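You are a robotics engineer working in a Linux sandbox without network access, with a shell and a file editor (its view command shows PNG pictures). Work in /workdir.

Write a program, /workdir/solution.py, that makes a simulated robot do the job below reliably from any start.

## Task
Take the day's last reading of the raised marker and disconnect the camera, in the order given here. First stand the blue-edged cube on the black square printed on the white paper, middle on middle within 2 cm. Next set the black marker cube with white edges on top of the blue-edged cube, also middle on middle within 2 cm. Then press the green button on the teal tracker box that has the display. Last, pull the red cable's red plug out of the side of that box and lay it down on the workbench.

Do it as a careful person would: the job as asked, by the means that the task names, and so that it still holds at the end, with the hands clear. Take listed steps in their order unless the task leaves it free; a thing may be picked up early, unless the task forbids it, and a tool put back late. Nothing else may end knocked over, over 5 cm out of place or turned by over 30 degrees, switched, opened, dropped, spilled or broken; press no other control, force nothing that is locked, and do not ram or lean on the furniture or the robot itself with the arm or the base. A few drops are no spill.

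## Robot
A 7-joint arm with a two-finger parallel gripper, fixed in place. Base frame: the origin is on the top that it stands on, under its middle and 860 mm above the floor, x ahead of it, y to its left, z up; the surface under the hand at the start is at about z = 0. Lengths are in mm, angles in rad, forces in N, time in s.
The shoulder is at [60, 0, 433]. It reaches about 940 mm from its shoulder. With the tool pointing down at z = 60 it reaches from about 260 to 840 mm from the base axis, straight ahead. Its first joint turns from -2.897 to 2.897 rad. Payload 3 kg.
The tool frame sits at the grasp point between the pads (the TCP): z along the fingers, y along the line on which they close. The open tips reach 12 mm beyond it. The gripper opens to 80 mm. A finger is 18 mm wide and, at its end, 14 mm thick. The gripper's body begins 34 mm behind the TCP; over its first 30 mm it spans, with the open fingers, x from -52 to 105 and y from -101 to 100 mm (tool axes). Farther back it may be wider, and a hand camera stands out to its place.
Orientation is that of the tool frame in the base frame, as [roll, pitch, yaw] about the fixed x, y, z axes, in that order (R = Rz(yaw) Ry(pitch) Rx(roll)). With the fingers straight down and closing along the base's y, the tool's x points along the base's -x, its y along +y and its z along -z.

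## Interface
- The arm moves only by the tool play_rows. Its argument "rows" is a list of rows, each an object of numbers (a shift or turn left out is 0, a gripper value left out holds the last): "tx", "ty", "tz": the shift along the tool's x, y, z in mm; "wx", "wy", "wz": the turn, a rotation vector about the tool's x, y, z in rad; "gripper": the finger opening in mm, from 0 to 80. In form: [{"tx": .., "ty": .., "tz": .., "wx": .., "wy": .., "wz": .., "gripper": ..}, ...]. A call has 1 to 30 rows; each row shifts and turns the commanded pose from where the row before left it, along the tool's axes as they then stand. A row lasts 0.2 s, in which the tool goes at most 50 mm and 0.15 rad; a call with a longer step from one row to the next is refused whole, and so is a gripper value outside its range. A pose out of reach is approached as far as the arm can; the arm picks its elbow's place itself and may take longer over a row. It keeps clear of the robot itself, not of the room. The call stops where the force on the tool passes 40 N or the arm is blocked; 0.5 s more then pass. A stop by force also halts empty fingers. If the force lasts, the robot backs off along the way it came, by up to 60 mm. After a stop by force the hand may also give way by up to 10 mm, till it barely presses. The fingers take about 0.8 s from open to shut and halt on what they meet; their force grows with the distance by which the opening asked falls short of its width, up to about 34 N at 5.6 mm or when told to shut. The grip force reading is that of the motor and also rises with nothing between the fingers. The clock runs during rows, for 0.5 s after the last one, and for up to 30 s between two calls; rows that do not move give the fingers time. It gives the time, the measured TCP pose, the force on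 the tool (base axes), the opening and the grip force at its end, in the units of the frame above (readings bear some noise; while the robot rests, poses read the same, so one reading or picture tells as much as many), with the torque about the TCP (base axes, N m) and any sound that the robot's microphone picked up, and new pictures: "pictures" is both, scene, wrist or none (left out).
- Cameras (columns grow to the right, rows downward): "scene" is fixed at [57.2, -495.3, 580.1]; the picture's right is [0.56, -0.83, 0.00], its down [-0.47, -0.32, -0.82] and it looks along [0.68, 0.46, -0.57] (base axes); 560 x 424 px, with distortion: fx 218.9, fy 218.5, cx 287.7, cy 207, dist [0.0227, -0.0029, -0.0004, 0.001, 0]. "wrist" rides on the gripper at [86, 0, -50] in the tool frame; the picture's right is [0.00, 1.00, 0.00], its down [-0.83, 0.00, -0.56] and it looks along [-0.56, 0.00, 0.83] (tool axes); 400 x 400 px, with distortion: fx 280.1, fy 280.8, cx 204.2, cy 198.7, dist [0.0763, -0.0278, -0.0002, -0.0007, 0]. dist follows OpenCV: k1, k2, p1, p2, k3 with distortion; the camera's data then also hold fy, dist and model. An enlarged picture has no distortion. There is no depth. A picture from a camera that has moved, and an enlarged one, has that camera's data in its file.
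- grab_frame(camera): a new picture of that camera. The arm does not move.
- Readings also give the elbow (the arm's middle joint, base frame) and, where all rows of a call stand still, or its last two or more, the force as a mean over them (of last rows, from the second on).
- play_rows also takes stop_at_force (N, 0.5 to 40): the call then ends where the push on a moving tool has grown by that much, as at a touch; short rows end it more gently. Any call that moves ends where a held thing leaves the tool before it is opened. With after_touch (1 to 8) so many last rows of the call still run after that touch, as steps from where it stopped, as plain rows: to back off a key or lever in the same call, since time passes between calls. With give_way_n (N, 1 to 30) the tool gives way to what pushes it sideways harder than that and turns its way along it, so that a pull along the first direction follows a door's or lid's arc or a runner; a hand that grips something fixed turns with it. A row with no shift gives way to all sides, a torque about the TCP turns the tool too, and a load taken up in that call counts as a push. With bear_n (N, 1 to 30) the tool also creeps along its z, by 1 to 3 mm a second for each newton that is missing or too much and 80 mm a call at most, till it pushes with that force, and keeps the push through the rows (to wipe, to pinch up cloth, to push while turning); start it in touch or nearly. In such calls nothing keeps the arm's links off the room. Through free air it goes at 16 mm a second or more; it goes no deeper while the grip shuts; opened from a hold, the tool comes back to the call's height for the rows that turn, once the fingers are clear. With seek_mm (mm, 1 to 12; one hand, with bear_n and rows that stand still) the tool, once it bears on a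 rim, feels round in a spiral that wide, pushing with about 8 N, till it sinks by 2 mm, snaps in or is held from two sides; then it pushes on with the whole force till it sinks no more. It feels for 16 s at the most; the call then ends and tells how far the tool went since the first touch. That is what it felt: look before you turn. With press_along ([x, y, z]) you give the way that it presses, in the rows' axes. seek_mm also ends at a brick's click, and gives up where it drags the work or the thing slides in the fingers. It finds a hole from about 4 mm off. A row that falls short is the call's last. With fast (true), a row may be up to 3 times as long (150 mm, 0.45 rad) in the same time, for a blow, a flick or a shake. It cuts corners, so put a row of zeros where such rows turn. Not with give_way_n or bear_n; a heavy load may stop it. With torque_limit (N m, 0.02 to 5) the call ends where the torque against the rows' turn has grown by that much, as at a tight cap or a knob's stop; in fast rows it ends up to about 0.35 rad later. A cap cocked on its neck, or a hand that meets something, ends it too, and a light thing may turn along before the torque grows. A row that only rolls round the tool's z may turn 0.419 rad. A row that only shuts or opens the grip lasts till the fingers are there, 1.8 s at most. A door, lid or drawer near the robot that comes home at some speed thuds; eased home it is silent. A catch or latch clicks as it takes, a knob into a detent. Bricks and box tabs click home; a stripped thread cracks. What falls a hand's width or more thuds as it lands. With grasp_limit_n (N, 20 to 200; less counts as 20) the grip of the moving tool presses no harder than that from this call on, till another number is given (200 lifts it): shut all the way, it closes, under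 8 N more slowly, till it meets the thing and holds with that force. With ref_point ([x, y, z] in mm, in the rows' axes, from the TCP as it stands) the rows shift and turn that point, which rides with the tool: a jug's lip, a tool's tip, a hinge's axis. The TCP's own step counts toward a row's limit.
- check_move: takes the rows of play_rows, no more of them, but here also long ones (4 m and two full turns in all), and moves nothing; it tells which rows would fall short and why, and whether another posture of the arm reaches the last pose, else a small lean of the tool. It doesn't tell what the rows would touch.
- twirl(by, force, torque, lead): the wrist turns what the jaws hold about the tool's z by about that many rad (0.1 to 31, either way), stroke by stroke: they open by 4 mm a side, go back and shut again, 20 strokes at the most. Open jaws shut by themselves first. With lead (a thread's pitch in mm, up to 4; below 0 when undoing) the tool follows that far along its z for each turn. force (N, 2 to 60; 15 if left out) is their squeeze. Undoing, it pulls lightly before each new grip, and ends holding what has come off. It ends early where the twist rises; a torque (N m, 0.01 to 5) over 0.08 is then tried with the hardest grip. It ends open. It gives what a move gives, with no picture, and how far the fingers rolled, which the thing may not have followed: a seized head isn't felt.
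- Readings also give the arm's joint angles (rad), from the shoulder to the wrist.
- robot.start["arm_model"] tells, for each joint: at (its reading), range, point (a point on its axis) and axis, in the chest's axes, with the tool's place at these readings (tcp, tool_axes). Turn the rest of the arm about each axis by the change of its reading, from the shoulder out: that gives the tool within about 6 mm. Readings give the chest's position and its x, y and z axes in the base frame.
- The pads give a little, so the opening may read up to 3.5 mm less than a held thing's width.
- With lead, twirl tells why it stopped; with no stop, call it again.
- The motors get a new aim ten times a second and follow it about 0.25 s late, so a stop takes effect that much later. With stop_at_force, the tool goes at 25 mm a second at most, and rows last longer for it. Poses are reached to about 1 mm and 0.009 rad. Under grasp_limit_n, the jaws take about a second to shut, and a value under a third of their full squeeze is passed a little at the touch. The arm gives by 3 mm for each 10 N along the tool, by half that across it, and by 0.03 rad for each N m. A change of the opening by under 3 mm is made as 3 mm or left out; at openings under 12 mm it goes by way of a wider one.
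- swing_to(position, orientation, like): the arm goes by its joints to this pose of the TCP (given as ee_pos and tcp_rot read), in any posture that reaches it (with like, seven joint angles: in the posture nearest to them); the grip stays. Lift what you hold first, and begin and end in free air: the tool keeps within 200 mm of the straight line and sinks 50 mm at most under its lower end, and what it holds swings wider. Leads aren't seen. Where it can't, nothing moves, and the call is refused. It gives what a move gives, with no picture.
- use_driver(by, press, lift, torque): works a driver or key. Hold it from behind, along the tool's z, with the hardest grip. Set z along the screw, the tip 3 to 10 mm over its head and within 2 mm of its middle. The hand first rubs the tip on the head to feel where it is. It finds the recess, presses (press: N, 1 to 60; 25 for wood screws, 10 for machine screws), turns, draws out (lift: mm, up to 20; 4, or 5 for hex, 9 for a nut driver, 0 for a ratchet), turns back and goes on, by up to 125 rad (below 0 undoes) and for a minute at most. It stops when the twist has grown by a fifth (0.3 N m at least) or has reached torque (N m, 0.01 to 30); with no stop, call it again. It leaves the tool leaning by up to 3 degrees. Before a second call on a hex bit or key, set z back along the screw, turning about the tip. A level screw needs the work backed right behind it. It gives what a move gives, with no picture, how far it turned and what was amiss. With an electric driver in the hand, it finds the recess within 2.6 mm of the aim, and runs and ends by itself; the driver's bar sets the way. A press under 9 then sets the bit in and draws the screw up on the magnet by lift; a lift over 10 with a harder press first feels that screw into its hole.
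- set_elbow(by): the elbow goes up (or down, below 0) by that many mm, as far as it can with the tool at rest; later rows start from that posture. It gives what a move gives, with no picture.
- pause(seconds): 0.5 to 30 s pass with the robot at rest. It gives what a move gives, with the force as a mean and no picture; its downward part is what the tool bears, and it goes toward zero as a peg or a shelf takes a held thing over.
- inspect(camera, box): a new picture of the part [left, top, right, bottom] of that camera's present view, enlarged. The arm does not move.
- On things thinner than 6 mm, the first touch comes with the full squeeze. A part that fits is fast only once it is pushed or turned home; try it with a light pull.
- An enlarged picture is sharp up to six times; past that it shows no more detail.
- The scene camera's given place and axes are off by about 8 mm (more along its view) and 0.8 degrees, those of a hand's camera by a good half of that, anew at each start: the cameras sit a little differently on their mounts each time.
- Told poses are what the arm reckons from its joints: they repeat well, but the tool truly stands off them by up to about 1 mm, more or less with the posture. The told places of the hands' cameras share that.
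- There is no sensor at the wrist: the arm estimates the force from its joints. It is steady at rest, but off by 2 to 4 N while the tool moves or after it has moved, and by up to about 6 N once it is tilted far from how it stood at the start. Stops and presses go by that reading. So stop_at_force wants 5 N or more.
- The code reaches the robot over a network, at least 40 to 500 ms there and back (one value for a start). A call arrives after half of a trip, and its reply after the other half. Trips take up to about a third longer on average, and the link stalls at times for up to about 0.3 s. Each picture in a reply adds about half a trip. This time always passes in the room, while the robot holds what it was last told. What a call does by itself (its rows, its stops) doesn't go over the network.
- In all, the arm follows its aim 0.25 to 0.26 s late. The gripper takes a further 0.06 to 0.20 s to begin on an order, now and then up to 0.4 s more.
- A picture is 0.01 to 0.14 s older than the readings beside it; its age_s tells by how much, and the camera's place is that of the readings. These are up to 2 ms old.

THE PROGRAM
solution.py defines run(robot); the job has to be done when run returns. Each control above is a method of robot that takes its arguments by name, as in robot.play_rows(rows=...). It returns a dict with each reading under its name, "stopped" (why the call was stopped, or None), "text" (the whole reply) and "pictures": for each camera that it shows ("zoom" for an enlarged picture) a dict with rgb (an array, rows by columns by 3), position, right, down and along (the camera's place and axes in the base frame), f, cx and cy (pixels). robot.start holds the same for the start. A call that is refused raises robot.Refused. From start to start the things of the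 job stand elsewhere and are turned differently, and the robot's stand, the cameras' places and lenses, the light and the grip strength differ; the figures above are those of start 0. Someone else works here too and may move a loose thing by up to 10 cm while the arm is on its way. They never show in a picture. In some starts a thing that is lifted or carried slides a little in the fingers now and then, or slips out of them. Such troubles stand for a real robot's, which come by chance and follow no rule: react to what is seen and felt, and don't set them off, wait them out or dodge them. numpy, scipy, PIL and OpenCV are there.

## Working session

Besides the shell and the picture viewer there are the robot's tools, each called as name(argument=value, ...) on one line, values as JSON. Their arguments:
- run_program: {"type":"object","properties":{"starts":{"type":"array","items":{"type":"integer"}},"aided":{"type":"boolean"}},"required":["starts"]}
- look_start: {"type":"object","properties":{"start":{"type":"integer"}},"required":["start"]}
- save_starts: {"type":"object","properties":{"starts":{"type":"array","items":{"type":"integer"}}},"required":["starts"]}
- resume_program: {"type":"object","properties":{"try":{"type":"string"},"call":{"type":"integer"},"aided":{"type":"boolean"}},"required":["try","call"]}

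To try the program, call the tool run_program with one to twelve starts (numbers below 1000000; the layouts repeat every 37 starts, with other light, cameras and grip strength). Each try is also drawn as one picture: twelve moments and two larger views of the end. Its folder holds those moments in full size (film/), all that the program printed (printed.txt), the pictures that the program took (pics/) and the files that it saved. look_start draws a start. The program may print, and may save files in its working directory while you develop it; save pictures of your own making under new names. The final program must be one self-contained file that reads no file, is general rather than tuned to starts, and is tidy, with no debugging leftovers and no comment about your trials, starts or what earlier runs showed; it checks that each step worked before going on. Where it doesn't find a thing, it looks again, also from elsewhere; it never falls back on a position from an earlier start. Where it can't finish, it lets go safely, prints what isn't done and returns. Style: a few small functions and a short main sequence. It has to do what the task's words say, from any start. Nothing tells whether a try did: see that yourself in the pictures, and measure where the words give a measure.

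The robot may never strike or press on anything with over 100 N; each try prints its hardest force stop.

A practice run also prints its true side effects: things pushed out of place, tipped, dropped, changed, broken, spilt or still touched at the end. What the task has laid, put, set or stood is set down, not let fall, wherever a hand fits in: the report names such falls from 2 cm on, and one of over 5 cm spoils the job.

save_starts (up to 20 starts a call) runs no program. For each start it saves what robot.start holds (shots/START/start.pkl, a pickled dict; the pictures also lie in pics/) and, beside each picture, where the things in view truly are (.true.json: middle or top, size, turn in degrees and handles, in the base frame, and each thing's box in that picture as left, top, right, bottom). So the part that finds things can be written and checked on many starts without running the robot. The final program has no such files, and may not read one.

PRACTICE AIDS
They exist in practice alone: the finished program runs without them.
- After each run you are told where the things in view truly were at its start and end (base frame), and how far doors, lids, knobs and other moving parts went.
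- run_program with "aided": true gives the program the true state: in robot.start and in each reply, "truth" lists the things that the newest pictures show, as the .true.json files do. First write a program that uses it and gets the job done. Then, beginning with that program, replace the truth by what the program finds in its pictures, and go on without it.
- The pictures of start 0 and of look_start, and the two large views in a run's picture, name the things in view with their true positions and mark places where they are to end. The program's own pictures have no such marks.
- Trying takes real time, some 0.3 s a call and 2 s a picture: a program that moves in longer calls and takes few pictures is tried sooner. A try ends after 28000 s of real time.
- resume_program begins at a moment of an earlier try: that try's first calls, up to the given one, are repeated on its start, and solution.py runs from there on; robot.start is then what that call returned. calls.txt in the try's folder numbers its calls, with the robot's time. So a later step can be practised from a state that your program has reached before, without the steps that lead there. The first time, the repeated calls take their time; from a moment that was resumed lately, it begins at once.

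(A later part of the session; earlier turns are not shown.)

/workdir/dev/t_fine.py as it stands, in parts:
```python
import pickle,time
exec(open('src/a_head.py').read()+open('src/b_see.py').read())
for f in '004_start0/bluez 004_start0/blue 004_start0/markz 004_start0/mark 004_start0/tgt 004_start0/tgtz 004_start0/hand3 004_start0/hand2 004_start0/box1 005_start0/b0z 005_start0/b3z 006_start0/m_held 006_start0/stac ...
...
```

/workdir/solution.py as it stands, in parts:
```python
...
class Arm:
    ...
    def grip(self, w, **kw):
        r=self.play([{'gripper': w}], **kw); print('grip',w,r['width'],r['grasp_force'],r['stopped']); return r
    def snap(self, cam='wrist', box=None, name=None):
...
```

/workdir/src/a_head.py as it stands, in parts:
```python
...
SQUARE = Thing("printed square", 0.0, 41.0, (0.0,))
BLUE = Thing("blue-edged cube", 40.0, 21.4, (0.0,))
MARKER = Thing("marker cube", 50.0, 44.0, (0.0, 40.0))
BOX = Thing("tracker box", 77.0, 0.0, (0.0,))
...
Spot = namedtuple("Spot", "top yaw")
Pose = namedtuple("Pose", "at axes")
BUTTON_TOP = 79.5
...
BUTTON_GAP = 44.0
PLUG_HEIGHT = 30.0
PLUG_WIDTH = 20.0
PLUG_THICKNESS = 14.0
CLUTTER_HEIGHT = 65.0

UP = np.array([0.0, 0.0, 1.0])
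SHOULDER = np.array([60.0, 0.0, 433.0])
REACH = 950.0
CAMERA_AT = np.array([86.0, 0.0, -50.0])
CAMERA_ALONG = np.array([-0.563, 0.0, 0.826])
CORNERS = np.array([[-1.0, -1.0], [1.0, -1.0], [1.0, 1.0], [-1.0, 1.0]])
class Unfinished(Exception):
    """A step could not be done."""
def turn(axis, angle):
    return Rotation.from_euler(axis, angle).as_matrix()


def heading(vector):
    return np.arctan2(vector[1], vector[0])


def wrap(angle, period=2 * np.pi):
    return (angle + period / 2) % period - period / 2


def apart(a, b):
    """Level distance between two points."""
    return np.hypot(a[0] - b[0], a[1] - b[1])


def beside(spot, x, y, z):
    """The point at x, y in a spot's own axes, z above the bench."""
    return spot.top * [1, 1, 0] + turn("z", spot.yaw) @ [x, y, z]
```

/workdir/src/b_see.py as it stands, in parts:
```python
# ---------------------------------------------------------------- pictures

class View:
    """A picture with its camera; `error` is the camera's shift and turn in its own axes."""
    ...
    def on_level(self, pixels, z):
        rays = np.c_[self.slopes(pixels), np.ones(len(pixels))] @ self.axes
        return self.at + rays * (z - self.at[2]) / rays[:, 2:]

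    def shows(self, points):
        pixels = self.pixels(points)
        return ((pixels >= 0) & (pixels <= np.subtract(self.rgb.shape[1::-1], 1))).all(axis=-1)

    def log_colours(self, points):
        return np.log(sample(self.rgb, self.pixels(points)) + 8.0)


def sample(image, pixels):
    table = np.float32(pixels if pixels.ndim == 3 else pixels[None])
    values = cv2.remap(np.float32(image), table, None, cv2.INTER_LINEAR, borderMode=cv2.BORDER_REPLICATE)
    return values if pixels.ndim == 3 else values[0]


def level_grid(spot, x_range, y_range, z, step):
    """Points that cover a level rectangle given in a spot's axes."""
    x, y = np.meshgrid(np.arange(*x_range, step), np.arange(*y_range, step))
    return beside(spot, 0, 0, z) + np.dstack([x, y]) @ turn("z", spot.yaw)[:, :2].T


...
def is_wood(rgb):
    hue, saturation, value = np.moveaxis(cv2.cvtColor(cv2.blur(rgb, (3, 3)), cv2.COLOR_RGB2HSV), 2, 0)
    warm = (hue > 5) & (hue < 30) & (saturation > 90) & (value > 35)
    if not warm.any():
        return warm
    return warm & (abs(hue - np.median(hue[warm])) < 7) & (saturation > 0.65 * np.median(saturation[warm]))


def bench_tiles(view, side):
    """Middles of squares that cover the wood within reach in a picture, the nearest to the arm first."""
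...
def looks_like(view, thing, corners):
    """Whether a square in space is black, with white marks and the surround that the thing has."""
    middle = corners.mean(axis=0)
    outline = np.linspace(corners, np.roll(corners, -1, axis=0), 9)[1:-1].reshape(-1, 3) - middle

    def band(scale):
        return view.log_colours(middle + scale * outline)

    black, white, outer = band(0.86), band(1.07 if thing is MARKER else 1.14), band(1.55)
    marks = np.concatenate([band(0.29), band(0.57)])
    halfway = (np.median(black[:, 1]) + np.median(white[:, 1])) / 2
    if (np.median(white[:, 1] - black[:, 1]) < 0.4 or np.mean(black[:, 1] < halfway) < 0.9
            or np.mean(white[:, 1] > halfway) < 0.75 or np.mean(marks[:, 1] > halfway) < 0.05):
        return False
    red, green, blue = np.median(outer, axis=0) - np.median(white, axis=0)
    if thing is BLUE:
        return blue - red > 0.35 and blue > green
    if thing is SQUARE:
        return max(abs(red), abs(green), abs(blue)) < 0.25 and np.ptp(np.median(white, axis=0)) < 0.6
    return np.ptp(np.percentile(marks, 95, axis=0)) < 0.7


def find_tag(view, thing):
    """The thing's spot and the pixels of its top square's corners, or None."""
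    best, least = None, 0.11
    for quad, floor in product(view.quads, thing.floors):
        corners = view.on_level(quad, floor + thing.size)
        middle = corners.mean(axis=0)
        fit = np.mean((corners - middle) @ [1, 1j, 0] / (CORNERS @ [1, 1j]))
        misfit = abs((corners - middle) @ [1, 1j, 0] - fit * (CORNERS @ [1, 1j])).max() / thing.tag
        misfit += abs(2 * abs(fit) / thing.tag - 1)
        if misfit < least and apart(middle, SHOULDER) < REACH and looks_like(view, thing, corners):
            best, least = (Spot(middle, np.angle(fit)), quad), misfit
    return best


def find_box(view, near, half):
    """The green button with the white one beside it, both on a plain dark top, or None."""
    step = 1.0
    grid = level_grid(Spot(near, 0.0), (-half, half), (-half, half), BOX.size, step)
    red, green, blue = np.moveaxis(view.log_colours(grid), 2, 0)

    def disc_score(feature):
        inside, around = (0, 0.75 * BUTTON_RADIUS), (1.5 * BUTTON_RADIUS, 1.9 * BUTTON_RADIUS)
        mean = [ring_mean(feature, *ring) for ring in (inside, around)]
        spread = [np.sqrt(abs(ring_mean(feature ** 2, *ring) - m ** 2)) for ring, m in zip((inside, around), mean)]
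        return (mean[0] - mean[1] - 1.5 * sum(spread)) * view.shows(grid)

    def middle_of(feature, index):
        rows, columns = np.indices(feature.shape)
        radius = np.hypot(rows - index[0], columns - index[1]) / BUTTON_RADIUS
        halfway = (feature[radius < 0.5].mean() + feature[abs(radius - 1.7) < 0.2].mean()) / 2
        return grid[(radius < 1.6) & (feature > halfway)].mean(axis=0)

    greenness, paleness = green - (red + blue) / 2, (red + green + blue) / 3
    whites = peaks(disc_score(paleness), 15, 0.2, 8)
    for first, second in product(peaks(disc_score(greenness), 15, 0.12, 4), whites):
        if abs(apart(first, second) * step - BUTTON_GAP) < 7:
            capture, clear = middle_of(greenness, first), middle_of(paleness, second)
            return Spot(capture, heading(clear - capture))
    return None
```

```bash
cd /workdir; python3 - <<'E'
s=open('src/b_see.py').read()
s=s.replace('''    red, green, blue = np.median(outer, axis=0) - np.median(white, axis=0)
    if thing is BLUE:
        return blue - red > 0.35 and blue > green
    if thing is SQUARE:
        return max(abs(red), abs(green), abs(blue)) < 0.25 and np.ptp(np.median(white, axis=0)) < 0.6
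    return np.ptp(np.percentile(marks, 95, axis=0)) < 0.7
''','''    if thing is BLUE:
        red, green, blue = np.median(outer - white, axis=0)
        return blue - red > 0.35 and blue > green
    on_paper = np.mean(abs(outer - band(1.2)).max(axis=1) < 0.25) > 0.85 and np.median(outer[:, 2]) > halfway
    return on_paper == (thing is SQUARE) and np.ptp(np.percentile(marks, 95, axis=0)) < 0.9
''')
a=s.index('def find_tag'); b=s.index('def find_box')
s=s[:a]+'''def square_fit(corners):
    """Side and turn of the level square nearest to four corners, and each corner's miss (x + iy)."""
    offsets = (corners - corners.mean(axis=0)) @ [1, 1j, 0]
    fit = np.mean(offsets / (CORNERS @ [1, 1j]))
    return 2 * abs(fit), np.angle(fit), offsets - fit * (CORNERS @ [1, 1j])


def find_tag(view, thing):
    """The thing standing on one of its floors: its spot and its top square's pixels, or None."""
    best, least = None, 0.11
    for quad, floor in product(view.quads, thing.floors):
        corners = view.on_level(quad, floor + thing.size)
        side, yaw, misses = square_fit(corners)
        misfit = (abs(side - thing.tag) + abs(misses).max()) / thing.tag
        if misfit < least and apart(corners[0], SHOULDER) < REACH and looks_like(view, thing, corners):
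            best, least = (Spot(corners.mean(axis=0), yaw), quad), misfit
    return best


def find_held(view, thing, hand):
    """The pose, in the tool's axes, of the cube between the fingers, or None."""
    model = np.c_[CORNERS * thing.tag / 2, np.zeros(4)]
    for quad in sorted(view.quads, key=lambda quad: -cv2.contourArea(np.float32(quad))):
        slopes = view.slopes(quad)
        solved, spin, shift = cv2.solvePnP(model, slopes, np.eye(3), None, flags=cv2.SOLVEPNP_IPPE)
        if not solved or not np.isfinite(spin).all():
            continue
        spin, shift = cv2.solvePnPRefineLM(model, slopes, np.eye(3), None, spin, shift)
        axes = view.axes.T @ cv2.Rodrigues(spin)[0]
        face = view.at + shift.ravel() @ view.axes
        corners = face + model @ axes.T
        middle = (face - axes[:, 2] * thing.size / 2 - hand.at) @ hand.axes
        if (np.linalg.norm(middle) < 0.8 * thing.size and abs(view.pixels(corners) - quad).max() < 2.5
                and looks_like(view, thing, corners)):
            return Pose(middle, hand.axes.T @ axes)
    return None


'''+s[b:]
s+='''def find_plug(view, box, z):
    """The middle of the wide end of the red cable beside the box, taken to be at height z, or None."""
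    grid = level_grid(box, (BUTTON_GAP, 260), (-70, 110), z, 1.0)
    red = (view.log_colours(grid) @ [1, -2, 1] > 0.45) & view.shows(grid)
    red = cv2.morphologyEx(np.uint8(red), cv2.MORPH_CLOSE, np.ones((3, 3)))
    wide = cv2.morphologyEx(red, cv2.MORPH_OPEN, cv2.getStructuringElement(cv2.MORPH_ELLIPSE, (17, 17)))
    count, labels, stats, middles = cv2.connectedComponentsWithStats(wide)
    fitting = [label for label in range(1, count) if 400 < stats[label, cv2.CC_STAT_AREA] < 1900]
    if not fitting:
        return None
    return grid[labels == min(fitting, key=lambda label: middles[label, 0])].mean(axis=0)


def camera_error(sightings, thing):
    """The hand camera's error that makes sightings of one square agree, and how far they still differ."""
    height = sightings[0][1].top[2]

    def misses(error):
        squares = [View(view.picture, error).on_level(quad, height) for view, _, quad in sightings]
        middles = np.mean(squares, axis=1)
        sides, _, shapes = zip(*map(square_fit, squares))
        return np.r_[(middles - middles.mean(axis=0)).ravel(), np.subtract(sides, thing.tag),
                     np.real(shapes).ravel(), np.imag(shapes).ravel()]

    usual = np.repeat([4.0, 0.008], 3)
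    error = least_squares(lambda x: np.r_[misses(x * usual) / 0.25, x], np.zeros(6)).x
    return error * usual, max(abs(misses(error * usual)).max(), abs(error).max() / 4)


'''
open('src/b_see.py','w').write(s)
h=open('src/a_head.py').read().replace('40.0, 21.4','40.0, 21.6').replace('50.0, 44.0','50.0, 42.0')
open('src/a_head.py','w').write(h)
E
cat > src/c_plan.py <<'E'
# ---------------------------------------------------------------- planning

def block_points(*blocks):
    """Points that fill blocks, each given by its x, y and z range."""
    return np.array([point for block in blocks for point in product(
        *(np.linspace(low, high, 2 + int((high - low) / 20)) for low, high in block))])


HAND = block_points(((-26, 26), (-101, 101), (-100, -34)), ((-52, -28), (-20, 20), (-86, -42)),
                    ((76, 110), (-16, 16), (-82, -44)), ((-45, 45), (-45, 45), (-250, -110)))
OPEN_FINGERS = block_points(((-9, 9), (40, 54), (-9, 12)), ((-9, 9), (-54, -40), (-9, 12)),
                            ((-9, 9), (50, 65), (-34, -22)), ((-9, 9), (-65, -50), (-34, -22)))
SHUT_FINGERS = block_points(((-9, 9), (-14, 14), (-9, 12)), ((-9, 9), (-25, 25), (-34, -22)))

# Blocks to keep clear of, as lower and upper corner: the robot's own stand and column, in the base
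# frame; the tracker's other controls, its case, display and camera post, in the box's axes.
STAND = [((-205, -140, 0), (152, 218, 101)), ((-100, -85, 0), (135, 85, 520))]
CONTROLS = [((34, -10, 0), (54, 10, 80)), ((-120, -20, 0), (-36, 20, 96))]
TRACKER = CONTROLS + [((-135, -38, 0), (70, 115, 74)), ((-125, 62, 0), (66, 115, 108)),
                      ((170, 70, 0), (720, 400, 365))]


def tool_axes(look, lean=0.0, roll=0.0):
    """Fingers down and hand camera facing the heading `look`; `lean` points the fingers that way."""
    return turn("z", look) @ turn("y", np.pi - lean) @ turn("x", roll)


def look_of(pose):
    return heading(pose.axes[:, 1]) - np.pi / 2


def at_height(pose, z):
    return Pose(np.array([*pose.at[:2], z]), pose.axes)


def posture(pose):
    """With the elbow up: the wrist's distance from the shoulder, its bend, and its twist from mid-range."""
    upper_arm, forearm, along = 326.6, 392.8, pose.axes[:, 2]
    flange = pose.at - 207 * along - SHOULDER
    outward = flange * [1, 1, 0] / np.hypot(*flange[:2])
    offset = outward - (outward @ along) * along
    wrist = flange - 88 * offset / np.linalg.norm(offset)
    stretch = np.linalg.norm(wrist)
    corner = np.arccos(np.clip((stretch ** 2 + forearm ** 2 - upper_arm ** 2) / (2 * stretch * forearm), -1, 1))
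    bend = np.arctan2(wrist[2], wrist @ outward) - corner - 0.21 - np.arctan2(along[2], along @ outward)
    return stretch, bend, wrap(np.arctan2(offset @ pose.axes[:, 1], -offset @ pose.axes[:, 0]) + np.pi / 4)


def strain(pose):
    """The cost of a pose's tilt and of its nearness to the arm's limits."""
    stretch, bend, twist = posture(pose)
    excess = [(stretch - 680) / 12, (250 - stretch) / 12, (-0.2 - bend) / 0.08, (abs(twist) - 2.1) / 0.15]
    return (np.maximum(excess, 0) ** 2).sum() + 6 * (1 + pose.axes[2, 2]) + 0.05 * (twist - np.pi / 4) ** 2


def nearness(points, blocks, frame=Spot(np.zeros(3), 0.0)):
    """A cost that rises steeply as points come near the blocks."""
    local = (points - beside(frame, 0, 0, 0)) @ turn("z", frame.yaw)
    gaps = np.array([np.linalg.norm(local - np.clip(local, *block), axis=1) for block in blocks])
    return 20 * (np.maximum(1 - gaps / 25, 0) ** 3).sum()


def hand_cost(pose, box):
    points = pose.at + HAND @ pose.axes.T
    return (strain(pose) + nearness(points, STAND) + nearness(points, TRACKER, box)
            + max(22 - points[:, 2].min(), 0) ** 2 / 4)


def viewpoints(point, distance, box, unlike):
    """Poses that aim the hand camera at a point, best first; headings in `unlike` are shunned."""
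    rated = []
    for look, lean in product(np.arange(24) * np.pi / 12, (-0.4, -0.2, 0.0, 0.2, 0.4)):
        axes = tool_axes(look, lean)
        pose = Pose(point - axes @ (CAMERA_AT + distance * CAMERA_ALONG), axes)
        cost = hand_cost(pose, box) + 2 * (lean + 0.3) ** 2 + max(point[2] + 55 - pose.at[2], 115 - pose.at[2], 0)
        rated.append((cost + sum(4 * max(1.1 - abs(wrap(look - other)), 0) for other in unlike), pose))
    return best_first(rated)


def placings(middle, yaw, cube, up, box):
    """Rated poses that hold a cube upright at `middle`; `cube` and its `up` are in the tool's axes."""
    level = Rotation.align_vectors([UP], [tool_axes(0.0) @ up])[0].as_matrix() @ tool_axes(0.0)
    edge = (level @ cube.axes)[:, np.argmin(abs(up @ cube.axes))]
    rated = []
    for step in range(24):
        axes = turn("z", yaw - heading(edge) + step * np.pi / 12) @ level
        pose = Pose(middle - axes @ cube.at, axes)
        rated.append((hand_cost(pose, box) + (step % 6 > 0), pose))
    return rated


def clutter_mask(view, thing, spot):
    """Where a picture shows something else than bare bench or the cube itself."""
    half = thing.size / 2 + 2
    cube = [beside(spot, x, y, spot.top[2] - z) for x, y, z in product((-half, half), (-half, half), (0, thing.size))]
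    mask = np.uint8(~is_wood(view.rgb))
    cv2.fillConvexPoly(mask, cv2.convexHull(np.int32(view.pixels(cube))), 0)
    return cv2.dilate(cv2.morphologyEx(mask, cv2.MORPH_OPEN, np.ones((5, 5))), np.ones((11, 11)))


def grasps(view, thing, spot, goal, box):
    """Grasps of a cube that clear its neighbours and can set it on `goal`, best first.

    A grasp across the cube's edges is a last resort, for when no pair of faces leaves room for the hand.
    """
    clutter = clutter_mask(view, thing, spot)
    at = spot.top - UP * thing.size / 4
    rated = []
    for lean in np.linspace(-0.48, 0.48, 9):
        axes = tool_axes(0.0, lean)
        cube = Pose(-axes[2] * thing.size / 4, axes.T)
        onward = min(cost for cost, _ in placings(goal.top + UP * thing.size / 2, goal.yaw, cube, axes[2], box))
        for step in range(8):
            pose = Pose(at, tool_axes(spot.yaw + step * np.pi / 4, lean))
            points = at + np.r_[HAND, OPEN_FINGERS] @ pose.axes.T
            low = points[(points[:, 2] < CLUTTER_HEIGHT) & view.shows(points)]
            blocked = sample(clutter, view.pixels(low)).sum() if len(low) else 0.0
            rated.append((hand_cost(pose, box) + onward + 0.5 * blocked + 15 * (step % 2), pose))
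    return best_first(rated)


def presses(box):
    """Poses that put one corner of the shut fingers on the green button, best first."""
    rated = []
    for look, lean, roll in product(np.arange(24) * np.pi / 12, (-0.3, 0.3, 0.45, 0.6, 0.7), (-0.2, 0.2)):
        axes = tool_axes(look, lean, roll)
        corners = np.c_[CORNERS * [7.5, 12.0], np.full(4, 12.0)] @ axes.T
        pose = Pose(beside(box, 0, 0, BUTTON_TOP) - corners[np.argmin(corners[:, 2])], axes)
        rated.append((hand_cost(pose, box) + nearness(pose.at + SHUT_FINGERS @ axes.T, CONTROLS, box), pose))
    return best_first(rated)


def best_first(rated):
    return [pose for _, pose in sorted(rated, key=lambda item: item[0])]


def route(start, goal, height):
    """Poses up to at least `height`, across and down: round the column, the way the wrist can turn."""
    z = max(start.at[2], goal.at[2], height)
    share = np.linspace(0, 1, 9)
    line = np.linspace(start.at, goal.at, len(share)) - SHOULDER
    bearings = np.arctan2(line[:, 1], line[:, 0])
    if abs(bearings[-1] - bearings[0]) > 2.5:
        bearings = np.linspace(bearings[0], bearings[-1], len(share))
    twists = [posture(pose)[2] - np.pi / 4 for pose in (start, goal)]
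    twists = [twist + wrap(bearing - look_of(pose) - twist)
              for twist, bearing, pose in zip(twists, bearings[[0, -1]], (start, goal))]
    tilts = [Rotation.from_matrix(tool_axes(look_of(pose)).T @ pose.axes).as_rotvec() for pose in (start, goal)]
    across = [Pose(np.array([*(SHOULDER[:2] + radius * turn("z", bearing)[:2, 0]), z]),
                   tool_axes(bearing - twist) @ Rotation.from_rotvec(tilt).as_matrix())
              for radius, bearing, twist, tilt in zip(np.maximum(np.hypot(line[:, 0], line[:, 1]), 330), bearings,
                                                      np.linspace(*twists, len(share)),
                                                      np.linspace(*tilts, len(share)))]
    return [at_height(start, z), *across, at_height(goal, z), goal]


def rows_through(start, poses, step, swing=0.14):
    """Rows that take the tool straight from pose to pose, by at most `step` and `swing` each."""
    rows = []
    for goal in poses:
        shift, spin = goal.at - start.at, Rotation.from_matrix(start.axes.T @ goal.axes).as_rotvec()
        count = int(np.ceil(max(np.linalg.norm(shift) / step, np.linalg.norm(spin) / swing) - 1e-6))
        for index in range(count):
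            axes = start.axes @ Rotation.from_rotvec(spin * index / count).as_matrix()
            values = np.r_[shift @ axes, spin] / count
            rows.append(dict(zip(("tx", "ty", "tz", "wx", "wy", "wz"), values.tolist())))
        start = goal
    return rows


# ---------------------------------------------------------------- arm

class Arm:
    """Moves the tool; each move tells whether it ran to its end."""

    def __init__(self, robot):
        self.robot = robot
        self.reading = robot.start
        self.heard = ""

    @property
    def pose(self):
        return Pose(np.array(self.reading["ee_pos"], float), turn("xyz", self.reading["tcp_rot"]))

    @property
    def width(self):
        return self.reading["width"]

    def play(self, rows, **options):
        self.heard = ""
        for first in range(0, len(rows), 30):
            self.reading = self.robot.play_rows(rows=rows[first:first + 30], **options)
            self.heard += self.reading.get("heard") or ""
            if self.reading["stopped"]:
                return False
        return True

    def grip(self, opening):
        return self.play([{"gripper": opening}])

    def line(self, goal, step=25.0, **options):
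        return self.play(rows_through(self.pose, [goal], step), **options)

    def rise(self, z=TRAVEL_HEIGHT):
        return self.pose.at[2] >= z or self.line(at_height(self.pose, z))

    def travel(self, goal, height=TRAVEL_HEIGHT):
        done = self.play(rows_through(self.pose, route(self.pose, goal, height), 40.0))
        return done and np.linalg.norm(self.pose.at - goal.at) < 8

    def reachable(self, poses, height=TRAVEL_HEIGHT):
        """The first of the poses that the arm can travel to."""
        for pose in poses[:40]:
            rows = rows_through(self.pose, route(self.pose, pose, height), 1000.0, 1.0)
            if "fall short" not in self.robot.check_move(rows=rows)["text"]:
                return pose
        raise Unfinished("a place is out of the arm's reach")


E
cat > src/d_job.py <<'E'
# ---------------------------------------------------------------- looking

class Eyes:
    """Looks for things and keeps where each was seen last."""

    def __init__(self, robot, arm):
        self.robot = robot
        self.arm = arm
        self.error = np.zeros(6)
        self.known = {}

    @property
    def box(self):
        return self.known[BOX]

    def view(self, camera="wrist"):
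        picture = self.robot.grab_frame(camera=camera)["pictures"][camera]
        return View(picture, self.error * (camera == "wrist"))

    def enlarged(self, view, middle, half, camera="wrist"):
        """A close view of the surroundings of a point; the view itself if it hardly shows them."""
        frame = Spot(middle, heading(view.axes[0]))
        pixels = view.pixels([beside(frame, x, y, middle[2] + z) for x, y, z in
                              product((-half, half), (-half, half), (0, half / 3))])
        size = view.rgb.shape[1::-1]
        low, high = (np.clip(corner, 0, size).astype(int) for corner in (pixels.min(axis=0), pixels.max(axis=0)))
        if (high - low).min() < 20:
            return view
        picture = self.robot.inspect(camera=camera, box=[*low.tolist(), *high.tolist()])["pictures"]["zoom"]
        return View(picture, self.error * (camera == "wrist"))

    def scan(self, camera, wanted):
        """Goes over the bench in enlarged pictures till the wanted things are known."""
        whole = self.view(camera)
        for middle in bench_tiles(whole, 250.0):
            if all(thing in self.known for thing in wanted):
                return
            view = self.enlarged(whole, middle, 160.0, camera)
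            for thing in {SQUARE, BLUE, MARKER, BOX} - set(self.known):
                found = find_box(view, middle, 260.0) if thing is BOX else find_tag(view, thing)
                if found:
                    self.known[thing] = found if thing is BOX else found[0]

    def search(self, thing):
        """Looks for a lost thing with both cameras, from several places high over the bench."""
        self.known.pop(thing, None)
        for bearing in (0.0, 0.8, -0.8, 1.5, -1.5):
            self.arm.travel(Pose(SHOULDER + turn("z", bearing) @ [400, 0, 10], tool_axes(bearing, -0.3)))
            for camera in ("wrist", "scene"):
                self.scan(camera, [thing])
                if thing in self.known:
                    return
        raise Unfinished(f"the {thing.name} is nowhere to be seen")

    def see(self, thing, whole=None):
        """Looks for the thing from where the hand is; gives (view, spot, pixels of its square) or None."""
        whole = whole or self.view()
        if thing is BOX:
            rough = find_box(whole, self.box.top, 150.0) or self.box
            view = self.enlarged(whole, beside(rough, BUTTON_GAP / 2, 0, BOX.size), 55.0)
            spot = find_box(view, rough.top, 100.0)
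            found = spot and (spot, None)
        else:
            self.known.update({other: found[0] for other in (SQUARE, BLUE, MARKER)
                               if (found := find_tag(whole, other))})
            rough = find_tag(whole, thing)
            view = self.enlarged(whole, self.known[thing].top, 45.0 if rough else 110.0)
            found = find_tag(view, thing)
            if not found:
                view, found = whole, rough
        if not found:
            return None
        self.known[thing] = found[0]
        return view, *found

    def aim_at(self, point, distance, unlike=()):
        self.arm.travel(self.arm.reachable(viewpoints(point, distance, self.box, unlike)))
        self.arm.play([{}])
        return self.view()

    def locate(self, thing):
        """Goes to look at the thing, elsewhere too if need be; gives its spot and the view of it."""
        for attempt in range(3):
            if attempt or thing not in self.known:
                self.search(thing)
            tried = []
            for distance in (270.0, 400.0):
                whole = self.aim_at(self.known[thing].top, distance, tried)
                if self.see(thing, whole):
                    return self.known[thing], whole
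                tried.append(look_of(self.arm.pose))
        raise Unfinished(f"the {thing.name} cannot be made out")

    def calibrate(self, thing):
        """Finds how the hand camera sits on its mount, from one square seen from three sides."""
        spot, whole = self.locate(thing)
        sightings, looks = [self.see(thing, whole)], [look_of(self.arm.pose)]
        for distance in (190.0, 230.0):
            sightings.append(self.see(thing, self.aim_at(spot.top, distance, looks)))
            looks.append(look_of(self.arm.pose))
        if not all(sightings):
            return False
        error, disagreement = camera_error(sightings, thing)
        if disagreement < 1.0:
            self.error = error
        return disagreement < 1.0

    def held(self, thing, view=None):
        return find_held(view or self.view(), thing, self.arm.pose)


# ---------------------------------------------------------------- steps

def holds(arm, thing):
    return thing.size - 5 < arm.width < 1.42 * thing.size + 2


def release(arm, opening=80.0):
    arm.grip(opening)
    arm.rise()


def pick(arm, eyes, thing, goal):
    """Takes hold of a cube and lifts it; gives its pose in the tool's axes, or None."""
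    arm.grip(80.0)
    spot, view = eyes.locate(thing)
    grasp = arm.reachable(grasps(view, thing, spot, goal, eyes.box))
    if not arm.travel(at_height(grasp, spot.top[2] + 55)) or not eyes.see(thing):
        return None
    now = eyes.known[thing]
    if apart(now.top, spot.top) > 6 or abs(wrap(now.yaw - spot.yaw, np.pi / 2)) > 0.1:
        return None
    grasp = Pose(grasp.at + now.top - spot.top, grasp.axes)
    expected = Pose((now.top - UP * thing.size / 2 - grasp.at) @ grasp.axes, grasp.axes.T @ turn("z", now.yaw))
    if arm.line(grasp, 5.0, stop_at_force=8):
        cube = eyes.held(thing)
        there = np.linalg.norm(cube.at - expected.at) < 8 if cube else not eyes.see(thing)
        if there and arm.grip(0.0) and holds(arm, thing):
            return expected
    release(arm)
    return None


def put(arm, eyes, thing, cube, base):
    """Sets the held cube down on the middle of `base`, unless it is lost on the way."""
    up = arm.pose.axes[2]

    def poses_on(spot):
        nonlocal up
        axis = cube.axes[:, np.argmax(abs(up @ cube.axes))]
        up = axis * np.sign(up @ axis)
        return best_first(placings(spot.top + UP * thing.size / 2, spot.yaw, cube, up, eyes.box))

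    def over(spot, z):
        pose = arm.reachable(poses_on(spot), CARRY_HEIGHT)
        return arm.travel(at_height(pose, pose.at[2] + z), CARRY_HEIGHT) and holds(arm, thing)

    goal = eyes.known[base]
    if not over(goal, 70.0):
        return
    view = eyes.view()
    cube = eyes.held(thing, view) or cube
    if eyes.see(base, view) and apart(eyes.known[base].top, goal.top) > 30 and not over(eyes.known[base], 70.0):
        return
    goal = eyes.known[base]
    for gap in (70.0, 12.0):
        pose = min(poses_on(goal), key=lambda pose: abs(wrap(look_of(pose) - look_of(arm.pose))))
        if not arm.line(at_height(pose, pose.at[2] + gap), 10.0) or not holds(arm, thing):
            return
    cube = eyes.held(thing) or cube
    pose = min(poses_on(goal), key=lambda pose: abs(wrap(look_of(pose) - look_of(arm.pose))))
    arm.line(at_height(pose, pose.at[2] + 8), 5.0, stop_at_force=8)
    arm.line(at_height(pose, pose.at[2] - 6), 2.0, stop_at_force=6)
    release(arm)


def set_down(arm):
    """Lowers whatever is held till it stands, and lets go."""
    if 5 < arm.width < 76 and arm.reading["grasp_force"] > 8:
        arm.line(at_height(arm.pose, 17.0), 4.0, stop_at_force=6)
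    release(arm)


def stands_on(eyes, thing, base):
    spot, _ = eyes.locate(thing)
    below = eyes.known[base].top
    return abs(spot.top[2] - below[2] - thing.size) < 5 and apart(spot.top, below) < 8


def stack(arm, eyes, thing, base):
    for _ in range(8):
        cube = pick(arm, eyes, thing, eyes.known[base])
        if cube:
            put(arm, eyes, thing, cube, base)
            set_down(arm)
            if stands_on(eyes, thing, base):
                return
    raise Unfinished(f"the {thing.name} does not stand on the {base.name}")


def press_button(arm, eyes):
    for force in (6, 9, 13):
        box, _ = eyes.locate(BOX)
        arm.grip(0.0)
        touch = arm.reachable(presses(box))
        if not arm.travel(at_height(touch, touch.at[2] + 35)):
            continue
        arm.line(at_height(touch, touch.at[2] + 8), 8.0)
        deepest = at_height(touch, touch.at[2] - 7)
        back = rows_through(deepest, [at_height(touch, touch.at[2] + 11)], 6.0)
        arm.play(rows_through(arm.pose, [deepest], 1.5) + back, stop_at_force=force, after_touch=len(back))
        clicked = "click" in arm.heard
        arm.rise()
        if clicked:
            return
    raise Unfinished("the green button did not click")


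def locate_plug(eyes, z):
    tried = []
    for distance in (260.0, 300.0, 360.0):
        near = beside(eyes.box, 120, 20, z)
        plug = find_plug(eyes.enlarged(eyes.aim_at(near, distance, tried), near, 75.0), eyes.box, z)
        if plug is not None:
            return plug
        tried.append(look_of(eyes.arm.pose))
    raise Unfinished("the red plug cannot be made out")


def unplug(arm, eyes):
    arm.grip(44.0)
    outward, forward = turn("z", eyes.box.yaw)[:, 0], -turn("z", eyes.box.yaw)[:, 1]
    for _ in range(3):
        plug = locate_plug(eyes, PLUG_HEIGHT)
        grasp = Pose(plug + 3 * outward + 9.5 * UP, tool_axes(eyes.box.yaw + np.pi, 0.2))
        above = at_height(grasp, 125.0)
        if (arm.travel(Pose(above.at + 70 * forward, above.axes)) and arm.line(above)
                and arm.line(at_height(grasp, 62.0), 12.0) and arm.line(grasp, 4.0, stop_at_force=8)
                and arm.grip(0.0) and abs(arm.width - PLUG_WIDTH) < 4):
            out = Pose(grasp.at + 27 * outward, grasp.axes)
            if arm.line(out, 2.0):
                laid = Pose(out.at + 18 * forward - (PLUG_HEIGHT - PLUG_THICKNESS / 2 + 1) * UP, out.axes)
                arm.line(at_height(laid, out.at[2] - 10), 5.0)
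                arm.line(laid, 1.5, stop_at_force=5)
        release(arm, 44.0)
        arm.line(Pose(arm.pose.at + 70 * forward, arm.pose.axes))
        if (locate_plug(eyes, PLUG_THICKNESS / 2) - plug) @ outward > 15:
            return
    raise Unfinished("the red plug is still in its socket")


def run(robot):
    arm = Arm(robot)
    eyes = Eyes(robot, arm)
    try:
        eyes.scan("scene", [SQUARE, BLUE, MARKER, BOX])
        for thing in (BOX, SQUARE):
            if thing not in eyes.known:
                eyes.search(thing)
        any(eyes.calibrate(thing) for thing in (BLUE, BLUE, SQUARE))
        stack(arm, eyes, BLUE, SQUARE)
        stack(arm, eyes, MARKER, BLUE)
        press_button(arm, eyes)
        unplug(arm, eyes)
        print("done")
    except Unfinished as trouble:
        set_down(arm)
        print("Not done:", trouble)
E
sed -i 's/^CLUTTER_HEIGHT = 65.0/CLUTTER_HEIGHT = 65.0\nCARRY_HEIGHT = 105.0\nTRAVEL_HEIGHT = 160.0/' src/a_head.py
cat > dev/wrap.py <<'E'


# ===== development wrapper =====
import sys as _sys, time as _time, traceback as _tb
_real_run = run
_LOG = open('log.txt', 'w')
def _log(*a): _LOG.write(' '.join(map(str, a)) + '\n'); _LOG.flush()
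def _where():
    f = _sys._getframe(2); names = []
    while f and f.f_code.co_name != 'run':
        if f.f_code.co_name not in ('play', '<genexpr>'): names.append(f.f_code.co_name)
        f = f.f_back
    return '<'.join(names)
class _Proxy:
    def __init__(s, r): s._r = r; s.start = r.start; s.Refused = r.Refused; s.n = 0; s.events = []; s.pics = 0
    def __getattr__(s, name):
        def call(**kw):
            r = getattr(s._r, name)(**kw); s.n += 1
            if name == 'play_rows':
                p = Pose(np.array(r['ee_pos']), turn('xyz', r['tcp_rot']))
                extra = [l for l in r['text'].split('\n') if ':' not in l]
                _log(s.n, 't', r['t'], _where(), len(kw['rows']), r['ee_pos'], 'look %.2f tilt %.2f' % (wrap(look_of(p)), np.arccos(min(1, -p.axes[2, 2]))), 'w', r['width'], 'F', r['force'], 'q', np.round(r['joint angles'], 2).tolist(), r.get('heard') or '', (r['stopped'] or '')[:150], *extra)
                if r['stopped'] and 'as much as was asked' not in r['stopped']: s.events.append(f"#{s.n} {_where()}: {r['stopped'][:90]}")
                if r.get('heard'): s.events.append(f"#{s.n} heard {r['heard']}")
            elif name == 'check_move':
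                if 'every row' not in r['text']: _log(s.n, 'check', _where(), r['text'][:220])
            else:
                s.pics += 1; _log(s.n, name, _where(), kw)
            return r
        return call
def _trace(name, fmt):
    f = globals()[name]
    def g(*a, **k):
        r = f(*a, **k)
        t = fmt(r, *a)
        if t: _log('     ', name, t)
        return r
    globals()[name] = g
_trace('find_tag', lambda r, v, t: r and f'{t.name} {r[0].top.round(1)} {np.degrees(wrap(r[0].yaw, np.pi/2)):.1f}')
_trace('find_box', lambda r, *a: r and f'{r.top.round(1)} {np.degrees(r.yaw):.1f}')
_trace('find_plug', lambda r, *a: f'{None if r is None else r.round(1)}')
_trace('find_held', lambda r, *a: f'{r and (r.at.round(1), np.degrees(wrap(Rotation.from_matrix(r.axes).as_euler("xyz"), np.pi/2)).round(1))}')
_trace('camera_error', lambda r, *a: f'{r[0].round(4)} {r[1]:.2f}')
def run(robot):
    p = _Proxy(robot); t = _time.process_time()
    try: _real_run(p)
    except Exception: _log(_tb.format_exc()); raise
    finally: print('pics', p.pics, 'cpu %.0f' % (_time.process_time() - t), '|', '; '.join(p.events))
E
cat > dev/build.sh <<'E'
cd /workdir; cat src/a_head.py src/b_see.py src/c_plan.py src/d_job.py > solution.py; [ "$1" = final ] || cat dev/wrap.py >> solution.py
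E
cat > dev/t_plan.py <<'E'
import sys,pickle,time,json
exec(''.join(open(f'src/{n}.py').read() for n in ('a_head','b_see','c_plan')))
def truth(s):
    T={}
    for c in ['scene','wrist']:
        for t in json.load(open(f'shots/{s}/pics/000_{c}.true.json'))['things']:
            n=t['name']; y=np.radians(t.get('yaw') or 0)
            if n=='test cube' and t['size'][0]==40 and 'b' not in T: T['b']=Spot(np.array(t['centre'])+20*UP,y)
            if n=='marker cube': T['m']=Spot(np.array(t['centre'])+25*UP,y)
            if n=='printed target': T['t']=Spot(np.array(t['top']),y)
            if n=='camera plug': T['p']=np.array(t['centre'])
    T['x']=Spot(T['p']+turn('z',T['t'].yaw)@[-99,-29,47],T['t'].yaw)
    return T
def d(p,box): 
    st=posture(p); return f'[c{hand_cost(p,box):.0f} d{st[0]:.0f} b{st[1]:.2f} tw{st[2]:.1f} ln{np.arcsin(p.axes[:,2]@turn("z",look_of(p))[:,0]):.2f}]'
if __name__=='__main__':
  for s in map(int,sys.argv[1:]):
    T=truth(s); v=View(pickle.load(open(f'shots/{s}/start.pkl','rb'))['pictures']['scene']); t=time.time(); box=T['x']
    v.rgb=np.full_like(v.rgb,(200,120,40))
    gb=grasps(v,BLUE,T['b'],T['t'],box)[0]; gm=grasps(v,MARKER,T['m'],Spot(T['t'].top+40*UP,T['t'].yaw),box)[0]
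    print(s,'B',d(gb,box),'M',d(gm,box),'diag' if abs(wrap(look_of(gm)-T['m'].yaw,np.pi/2))>.1 else '','press',d(presses(box)[0],box),'vbox',d(viewpoints(box.top,270,box,[])[0],box),'vm',d(viewpoints(T['m'].top,270,box,[])[0],box),round(time.time()-t,1))
E
python3 dev/t_plan.py 0 3 5 10 15 26 35 6; sh dev/build.sh
```

```text
0 B [c0 d427 b0.07 tw0.7 ln0.00] M [c0 d644 b0.65 tw1.4 ln0.00]  press [c1 d363 b-0.18 tw-0.8 ln0.31] vbox [c0 d372 b0.81 tw0.9 ln-0.20] vm [c0 d628 b1.13 tw0.8 ln-0.20] 1.0
3 B [c0 d438 b0.24 tw0.9 ln-0.12] M [c0 d301 b-0.12 tw-2.0 ln0.12]  press [c4 d696 b0.25 tw1.1 ln0.61] vbox [c0 d623 b0.67 tw0.9 ln0.20] vm [c0 d249 b0.37 tw-1.4 ln0.00] 1.0
5 B [c0 d542 b0.06 tw0.7 ln0.24] M [c1 d502 b0.75 tw0.4 ln-0.48]  press [c9 d705 b0.30 tw1.1 ln0.61] vbox [c0 d635 b0.70 tw0.6 ln0.20] vm [c0 d387 b0.75 tw0.8 ln-0.20] 1.0
10 B [c1 d434 b0.54 tw1.4 ln-0.48] M [c1 d679 b0.21 tw0.5 ln0.48]  press [c0 d399 b-0.13 tw-0.7 ln0.31] vbox [c0 d416 b0.84 tw0.7 ln-0.20] vm [c0 d649 b0.95 tw0.8 ln0.00] 1.0
15 B [c0 d349 b-0.14 tw1.4 ln0.00] M [c0 d320 b0.09 tw0.7 ln-0.24]  press [c0 d664 b0.44 tw0.8 ln0.31] vbox [c0 d631 b0.95 tw0.7 ln0.00] vm [c0 d258 b0.38 tw-1.5 ln0.00] 1.0
26 B [c0 d362 b0.02 tw0.2 ln-0.12] M [c2 d249 b0.03 tw-1.8 ln0.48] diag press [c1 d684 b0.30 tw0.7 ln0.46] vbox [c0 d672 b1.07 tw0.8 ln0.00] vm [c1 d264 b0.65 tw-1.9 ln0.40] 1.0
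35 B [c0 d533 b0.53 tw1.5 ln-0.24] M [c0 d354 b0.29 tw0.4 ln-0.36]  press [c4 d698 b0.29 tw1.2 ln0.61] vbox [c0 d626 b0.68 tw1.0 ln0.20] vm [c0 d249 b0.66 tw0.9 ln-0.20] 0.6
6 B [c0 d325 b-0.21 tw0.7 ln0.00] M [c0 d298 b-0.12 tw0.6 ln-0.12]  press [c0 d683 b0.47 tw0.5 ln0.31] vbox [c0 d653 b1.01 tw0.7 ln0.00] vm [c0 d254 b0.37 tw-1.5 ln0.00] 1.0
```

run_program(starts=[0,5,26,10])

```text
start 0: the program ran to its end; ended at 191 s after 188 calls; force stops 0; side effects: none; picture: runs/011_start0/film.png
truly, at the start (base frame, mm): test cube middle [483.0, -200.0, 20.0], turned -21.0 degrees; printed target top [742.0, -182.0, 0.0], turned -45.0 degrees; marker cube middle [561.0, -494.0, 25.0], turned 8.0 degrees; camera plug middle [441.0, 287.0, 30.0], turned 45.0 degrees; test cube middle [366.0, -54.0, 30.0], turned -20.0 degrees
truly, at the end (base frame, mm): test cube middle [743.0, -182.0, 20.0], turned -138.0 degrees; printed target top [744.0, -181.0, 0.0], turned -45.0 degrees; marker cube middle [745.0, -182.0, 65.0], turned 42.0 degrees; capture button middle [351.0, 337.0, 76.0], slid to -0.0 (shut 0.0, open 3.0); camera plug middle [448.0, 255.0, 11.0], turned 50.0 degrees; clear button middle [382.0, 306.0, 76.0], slid to -0.0 (shut 0.0, open 3.0); mode dial middle [312.0, 375.0, 84.0], turned to 0.0 degrees (shut 0.0, open 60.0); square peg middle [279.0, 224.0, 30.0], turned -40.0 degrees; square peg middle [233.0, 269.0, 30.0], turned -45.0 degrees; tracker power switch middle [277.0, 410.0, 81.0], turned to 7.0 degrees (shut -7.0, open 7.0); square peg middle [194.0, 308.0, 30.0], turned -50.0 degrees; test cube middle [472.0, 24.0, 20.0], turned -33.0 degrees; calibration board middle [263.0, 62.0, 9.0], turned -41.0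 degrees; focus ring middle [671.0, 224.0, 273.0], turned to 60.0 degrees (shut 0.0, open 120.0); peg block middle [143.0, 197.0, 17.0], turned -45.0 degrees; lens cover middle [676.0, 170.0, 292.0], turned to 170.0 degrees (shut 0.0, open 170.0)
truly, parts that move: capture button slides from 0 (shut) to 3 (open) mm: -0 at the start, -0 to -0 on the way, -0 at the end; lens cover turns from 0 (shut) to 170 (open) degrees: 170 at the start, 170 to 170 on the way, 170 at the end; focus ring turns from 0 (shut) to 120 (open) degrees: 60 at the start, 60 to 60 on the way, 60 at the end; mode dial turns from 0 (shut) to 60 (open) degrees: 0 at the start, 0 to 0 on the way, 0 at the end; tracker power switch turns from -7 (shut) to 7 (open) degrees: 7 at the start, 7 to 7 on the way, 7 at the end; clear button slides from 0 (shut) to 3 (open) mm: -0 at the start, -0 to -0 on the way, -0 at the end
done
pics 90 cpu 10 | #165 heard click; #178 heard pop

start 5: the program ran to its end; ended at 85 s after 96 calls; force stops 0; side effects: none; picture: runs/011_start5/film.png
truly, at the start (base frame, mm): test cube middle [264.0, 595.0, 20.0], turned 168.0 degrees; printed target top [242.0, 107.0, 0.0], turned -135.0 degrees; marker cube middle [37.0, 461.0, 25.0], turned -63.0 degrees; capture button middle [761.0, 498.0, 76.0], slid to -0.0 (shut 0.0, open 3.0); camera plug middle [711.0, 407.0, 30.0], turned -45.0 degrees
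truly, at the end (base frame, mm): test cube middle [231.0, 101.0, 20.0], turned 117.0 degrees; printed target top [242.0, 107.0, 0.0], turned -135.0 degrees; marker cube middle [37.0, 461.0, 25.0], turned -63.0 degrees; capture button middle [761.0, 498.0, 76.0], slid to -0.0 (shut 0.0, open 3.0); camera plug middle [711.0, 407.0, 30.0], turned -45.0 degrees; paper sheet middle [297.0, 156.0, 0.0], its own corners [[327.0, 330.0, 0.0], [121.0, 141.0, 1.0], [268.0, -18.0, 0.0], [473.0, 171.0, 1.0]], 100% lying open; camera cable middle [556.0, 90.0, 63.0]; lens cover middle [594.0, 172.0, 292.0], turned to 170.0 degrees (shut 0.0, open 170.0); focus ring middle [648.0, 177.0, 273.0], turned to 60.0 degrees (shut 0.0, open 120.0)
truly, parts that move: capture button slides from 0 (shut) to 3 (open) mm: -0 at the start, -0 to -0 on the way, -0 at the end; lens cover turns from 0 (shut) to 170 (open) degrees: 170 at the start, 170 to 170 on the way, 170 at the end; focus ring turns from 0 (shut) to 120 (open) degrees: 60 at the start, 60 to 60 on the way, 60 at the end
Not done: a place is out of the arm's reach
pics 29 cpu 5 |

start 26: the program ran to its end; ended at 202 s after 191 calls; force stops 0; side effects: none; picture: runs/011_start26/film.png
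truly, at the start (base frame, mm): test cube middle [419.0, 113.0, 20.0], turned 54.0 degrees; printed target top [147.0, -296.0, 0.0], turned 180.0 degrees; marker cube middle [199.0, 108.0, 25.0], turned 131.0 degrees; capture button middle [790.0, -386.0, 76.0], slid to -0.0 (shut 0.0, open 3.0); camera plug middle [691.0, -415.0, 30.0], turned -90.0 degrees; test cube middle [685.0, -14.0, 30.0], turned -155.0 degrees; test cube middle [665.0, -144.0, 20.0], turned -168.0 degrees
truly, at the end (base frame, mm): test cube middle [150.0, -289.0, 20.0], turned -94.0 degrees; marker cube middle [150.0, -288.0, 65.0], turned 102.0 degrees; capture button middle [790.0, -386.0, 76.0], slid to -0.0 (shut 0.0, open 3.0); camera plug middle [663.0, -395.0, 11.0], turned -84.0 degrees; clear button middle [746.0, -386.0, 76.0], slid to -0.0 (shut 0.0, open 3.0); mode dial middle [844.0, -385.0, 84.0], turned to 0.0 degrees (shut 0.0, open 60.0); focus ring middle [484.0, -533.0, 273.0], turned to 60.0 degrees (shut 0.0, open 120.0); test cube middle [665.0, -144.0, 20.0], turned -168.0 degrees; tracker power switch middle [894.0, -386.0, 81.0], turned to 7.0 degrees (shut -7.0, open 7.0); lens cover middle [442.0, -498.0, 292.0], turned to 170.0 degrees (shut 0.0, open 170.0); camera cable middle [346.0, -539.0, 61.0]; test cube middle [685.0, -14.0, 30.0], turned -155.0 degrees; tracker cord middle [1006.0, -439.0, 20.0]; calibration board middle [840.0, -24.0, 9.0], turned -176.0 degrees; tracker plug middle [1050.0, -473.0, 99.0], turned 180.0 degrees
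truly, parts that move: capture button slides from 0 (shut) to 3 (open) mm: -0 at the start, -0 to -0 on the way, -0 at the end; lens cover turns from 0 (shut) to 170 (open) degrees: 170 at the start, 170 to 170 on the way, 170 at the end; focus ring turns from 0 (shut) to 120 (open) degrees: 60 at the start, 60 to 60 on the way, 60 at the end; clear button slides from 0 (shut) to 3 (open) mm: -0 at the start, -0 to -0 on the way, -0 at the end; mode dial turns from 0 (shut) to 60 (open) degrees: 0 at the start, 0 to 0 on the way, 0 at the end; tracker power switch turns from -7 (shut) to 7 (open) degrees: 7 at the start, 7 to 7 on the way, 7 at the end
done
pics 94 cpu 10 | #168 heard click; #181 heard pop

start 10: the program ran to its end; ended at 280 s after 190 calls; force stops 0; side effects: none; picture: runs/011_start10/film.png
truly, at the start (base frame, mm): test cube middle [438.0, 109.0, 20.0], turned -111.0 degrees; printed target top [753.0, 396.0, 0.0], turned 0.0 degrees; marker cube middle [863.0, 17.0, 25.0], turned -167.0 degrees; capture button middle [110.0, 486.0, 76.0], slid to -0.0 (shut 0.0, open 3.0); camera plug middle [209.0, 515.0, 30.0], turned 90.0 degrees; lens cover middle [458.0, 598.0, 292.0], turned to 170.0 degrees (shut 0.0, open 170.0); focus ring middle [416.0, 633.0, 273.0], turned to 60.0 degrees (shut 0.0, open 120.0); test cube middle [256.0, 220.0, 30.0], turned 25.0 degrees; test cube middle [276.0, 350.0, 20.0], turned 12.0 degrees
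truly, at the end (base frame, mm): test cube middle [757.0, 396.0, 20.0], turned 85.0 degrees; printed target top [754.0, 399.0, 0.0], turned 1.0 degrees; marker cube middle [754.0, 397.0, 65.0], turned 176.0 degrees; capture button middle [110.0, 486.0, 76.0], slid to -0.0 (shut 0.0, open 3.0); camera plug middle [236.0, 496.0, 11.0], turned 95.0 degrees; clear button middle [154.0, 486.0, 76.0], slid to -0.0 (shut 0.0, open 3.0); mode dial middle [56.0, 485.0, 84.0], turned to 0.0 degrees (shut 0.0, open 60.0); test cube middle [276.0, 350.0, 20.0], turned 12.0 degrees; tracker power switch middle [6.0, 486.0, 81.0], turned to 7.0 degrees (shut -7.0, open 7.0); square peg middle [-1.0, 355.0, 30.0], turned 5.0 degrees; focus ring middle [416.0, 633.0, 273.0], turned to 60.0 degrees (shut 0.0, open 120.0); calibration board middle [101.0, 230.0, 9.0], turned 4.0 degrees; lens cover middle [458.0, 598.0, 292.0], turned to 170.0 degrees (shut 0.0, open 170.0); square peg middle [-65.0, 355.0, 30.0], turned -1.0 degrees; tracker cord middle [-106.0, 539.0, 20.0]; square peg middle [-121.0, 355.0, 30.0], turned -5.0 degrees
truly, parts that move: capture button slides from 0 (shut) to 3 (open) mm: -0 at the start, -0 to -0 on the way, -0 at the end; lens cover turns from 0 (shut) to 170 (open) degrees: 170 at the start, 170 to 170 on the way, 170 at the end; focus ring turns from 0 (shut) to 120 (open) degrees: 60 at the start, 60 to 60 on the way, 60 at the end; mode dial turns from 0 (shut) to 60 (open) degrees: 0 at the start, 0 to 0 on the way, 0 at the end; clear button slides from 0 (shut) to 3 (open) mm: -0 at the start, -0 to -0 on the way, -0 at the end; tracker power switch turns from -7 (shut) to 7 (open) degrees: 7 at the start, 7 to 7 on the way, 7 at the end
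done
pics 91 cpu 8 | #167 heard click; #180 heard pop
```

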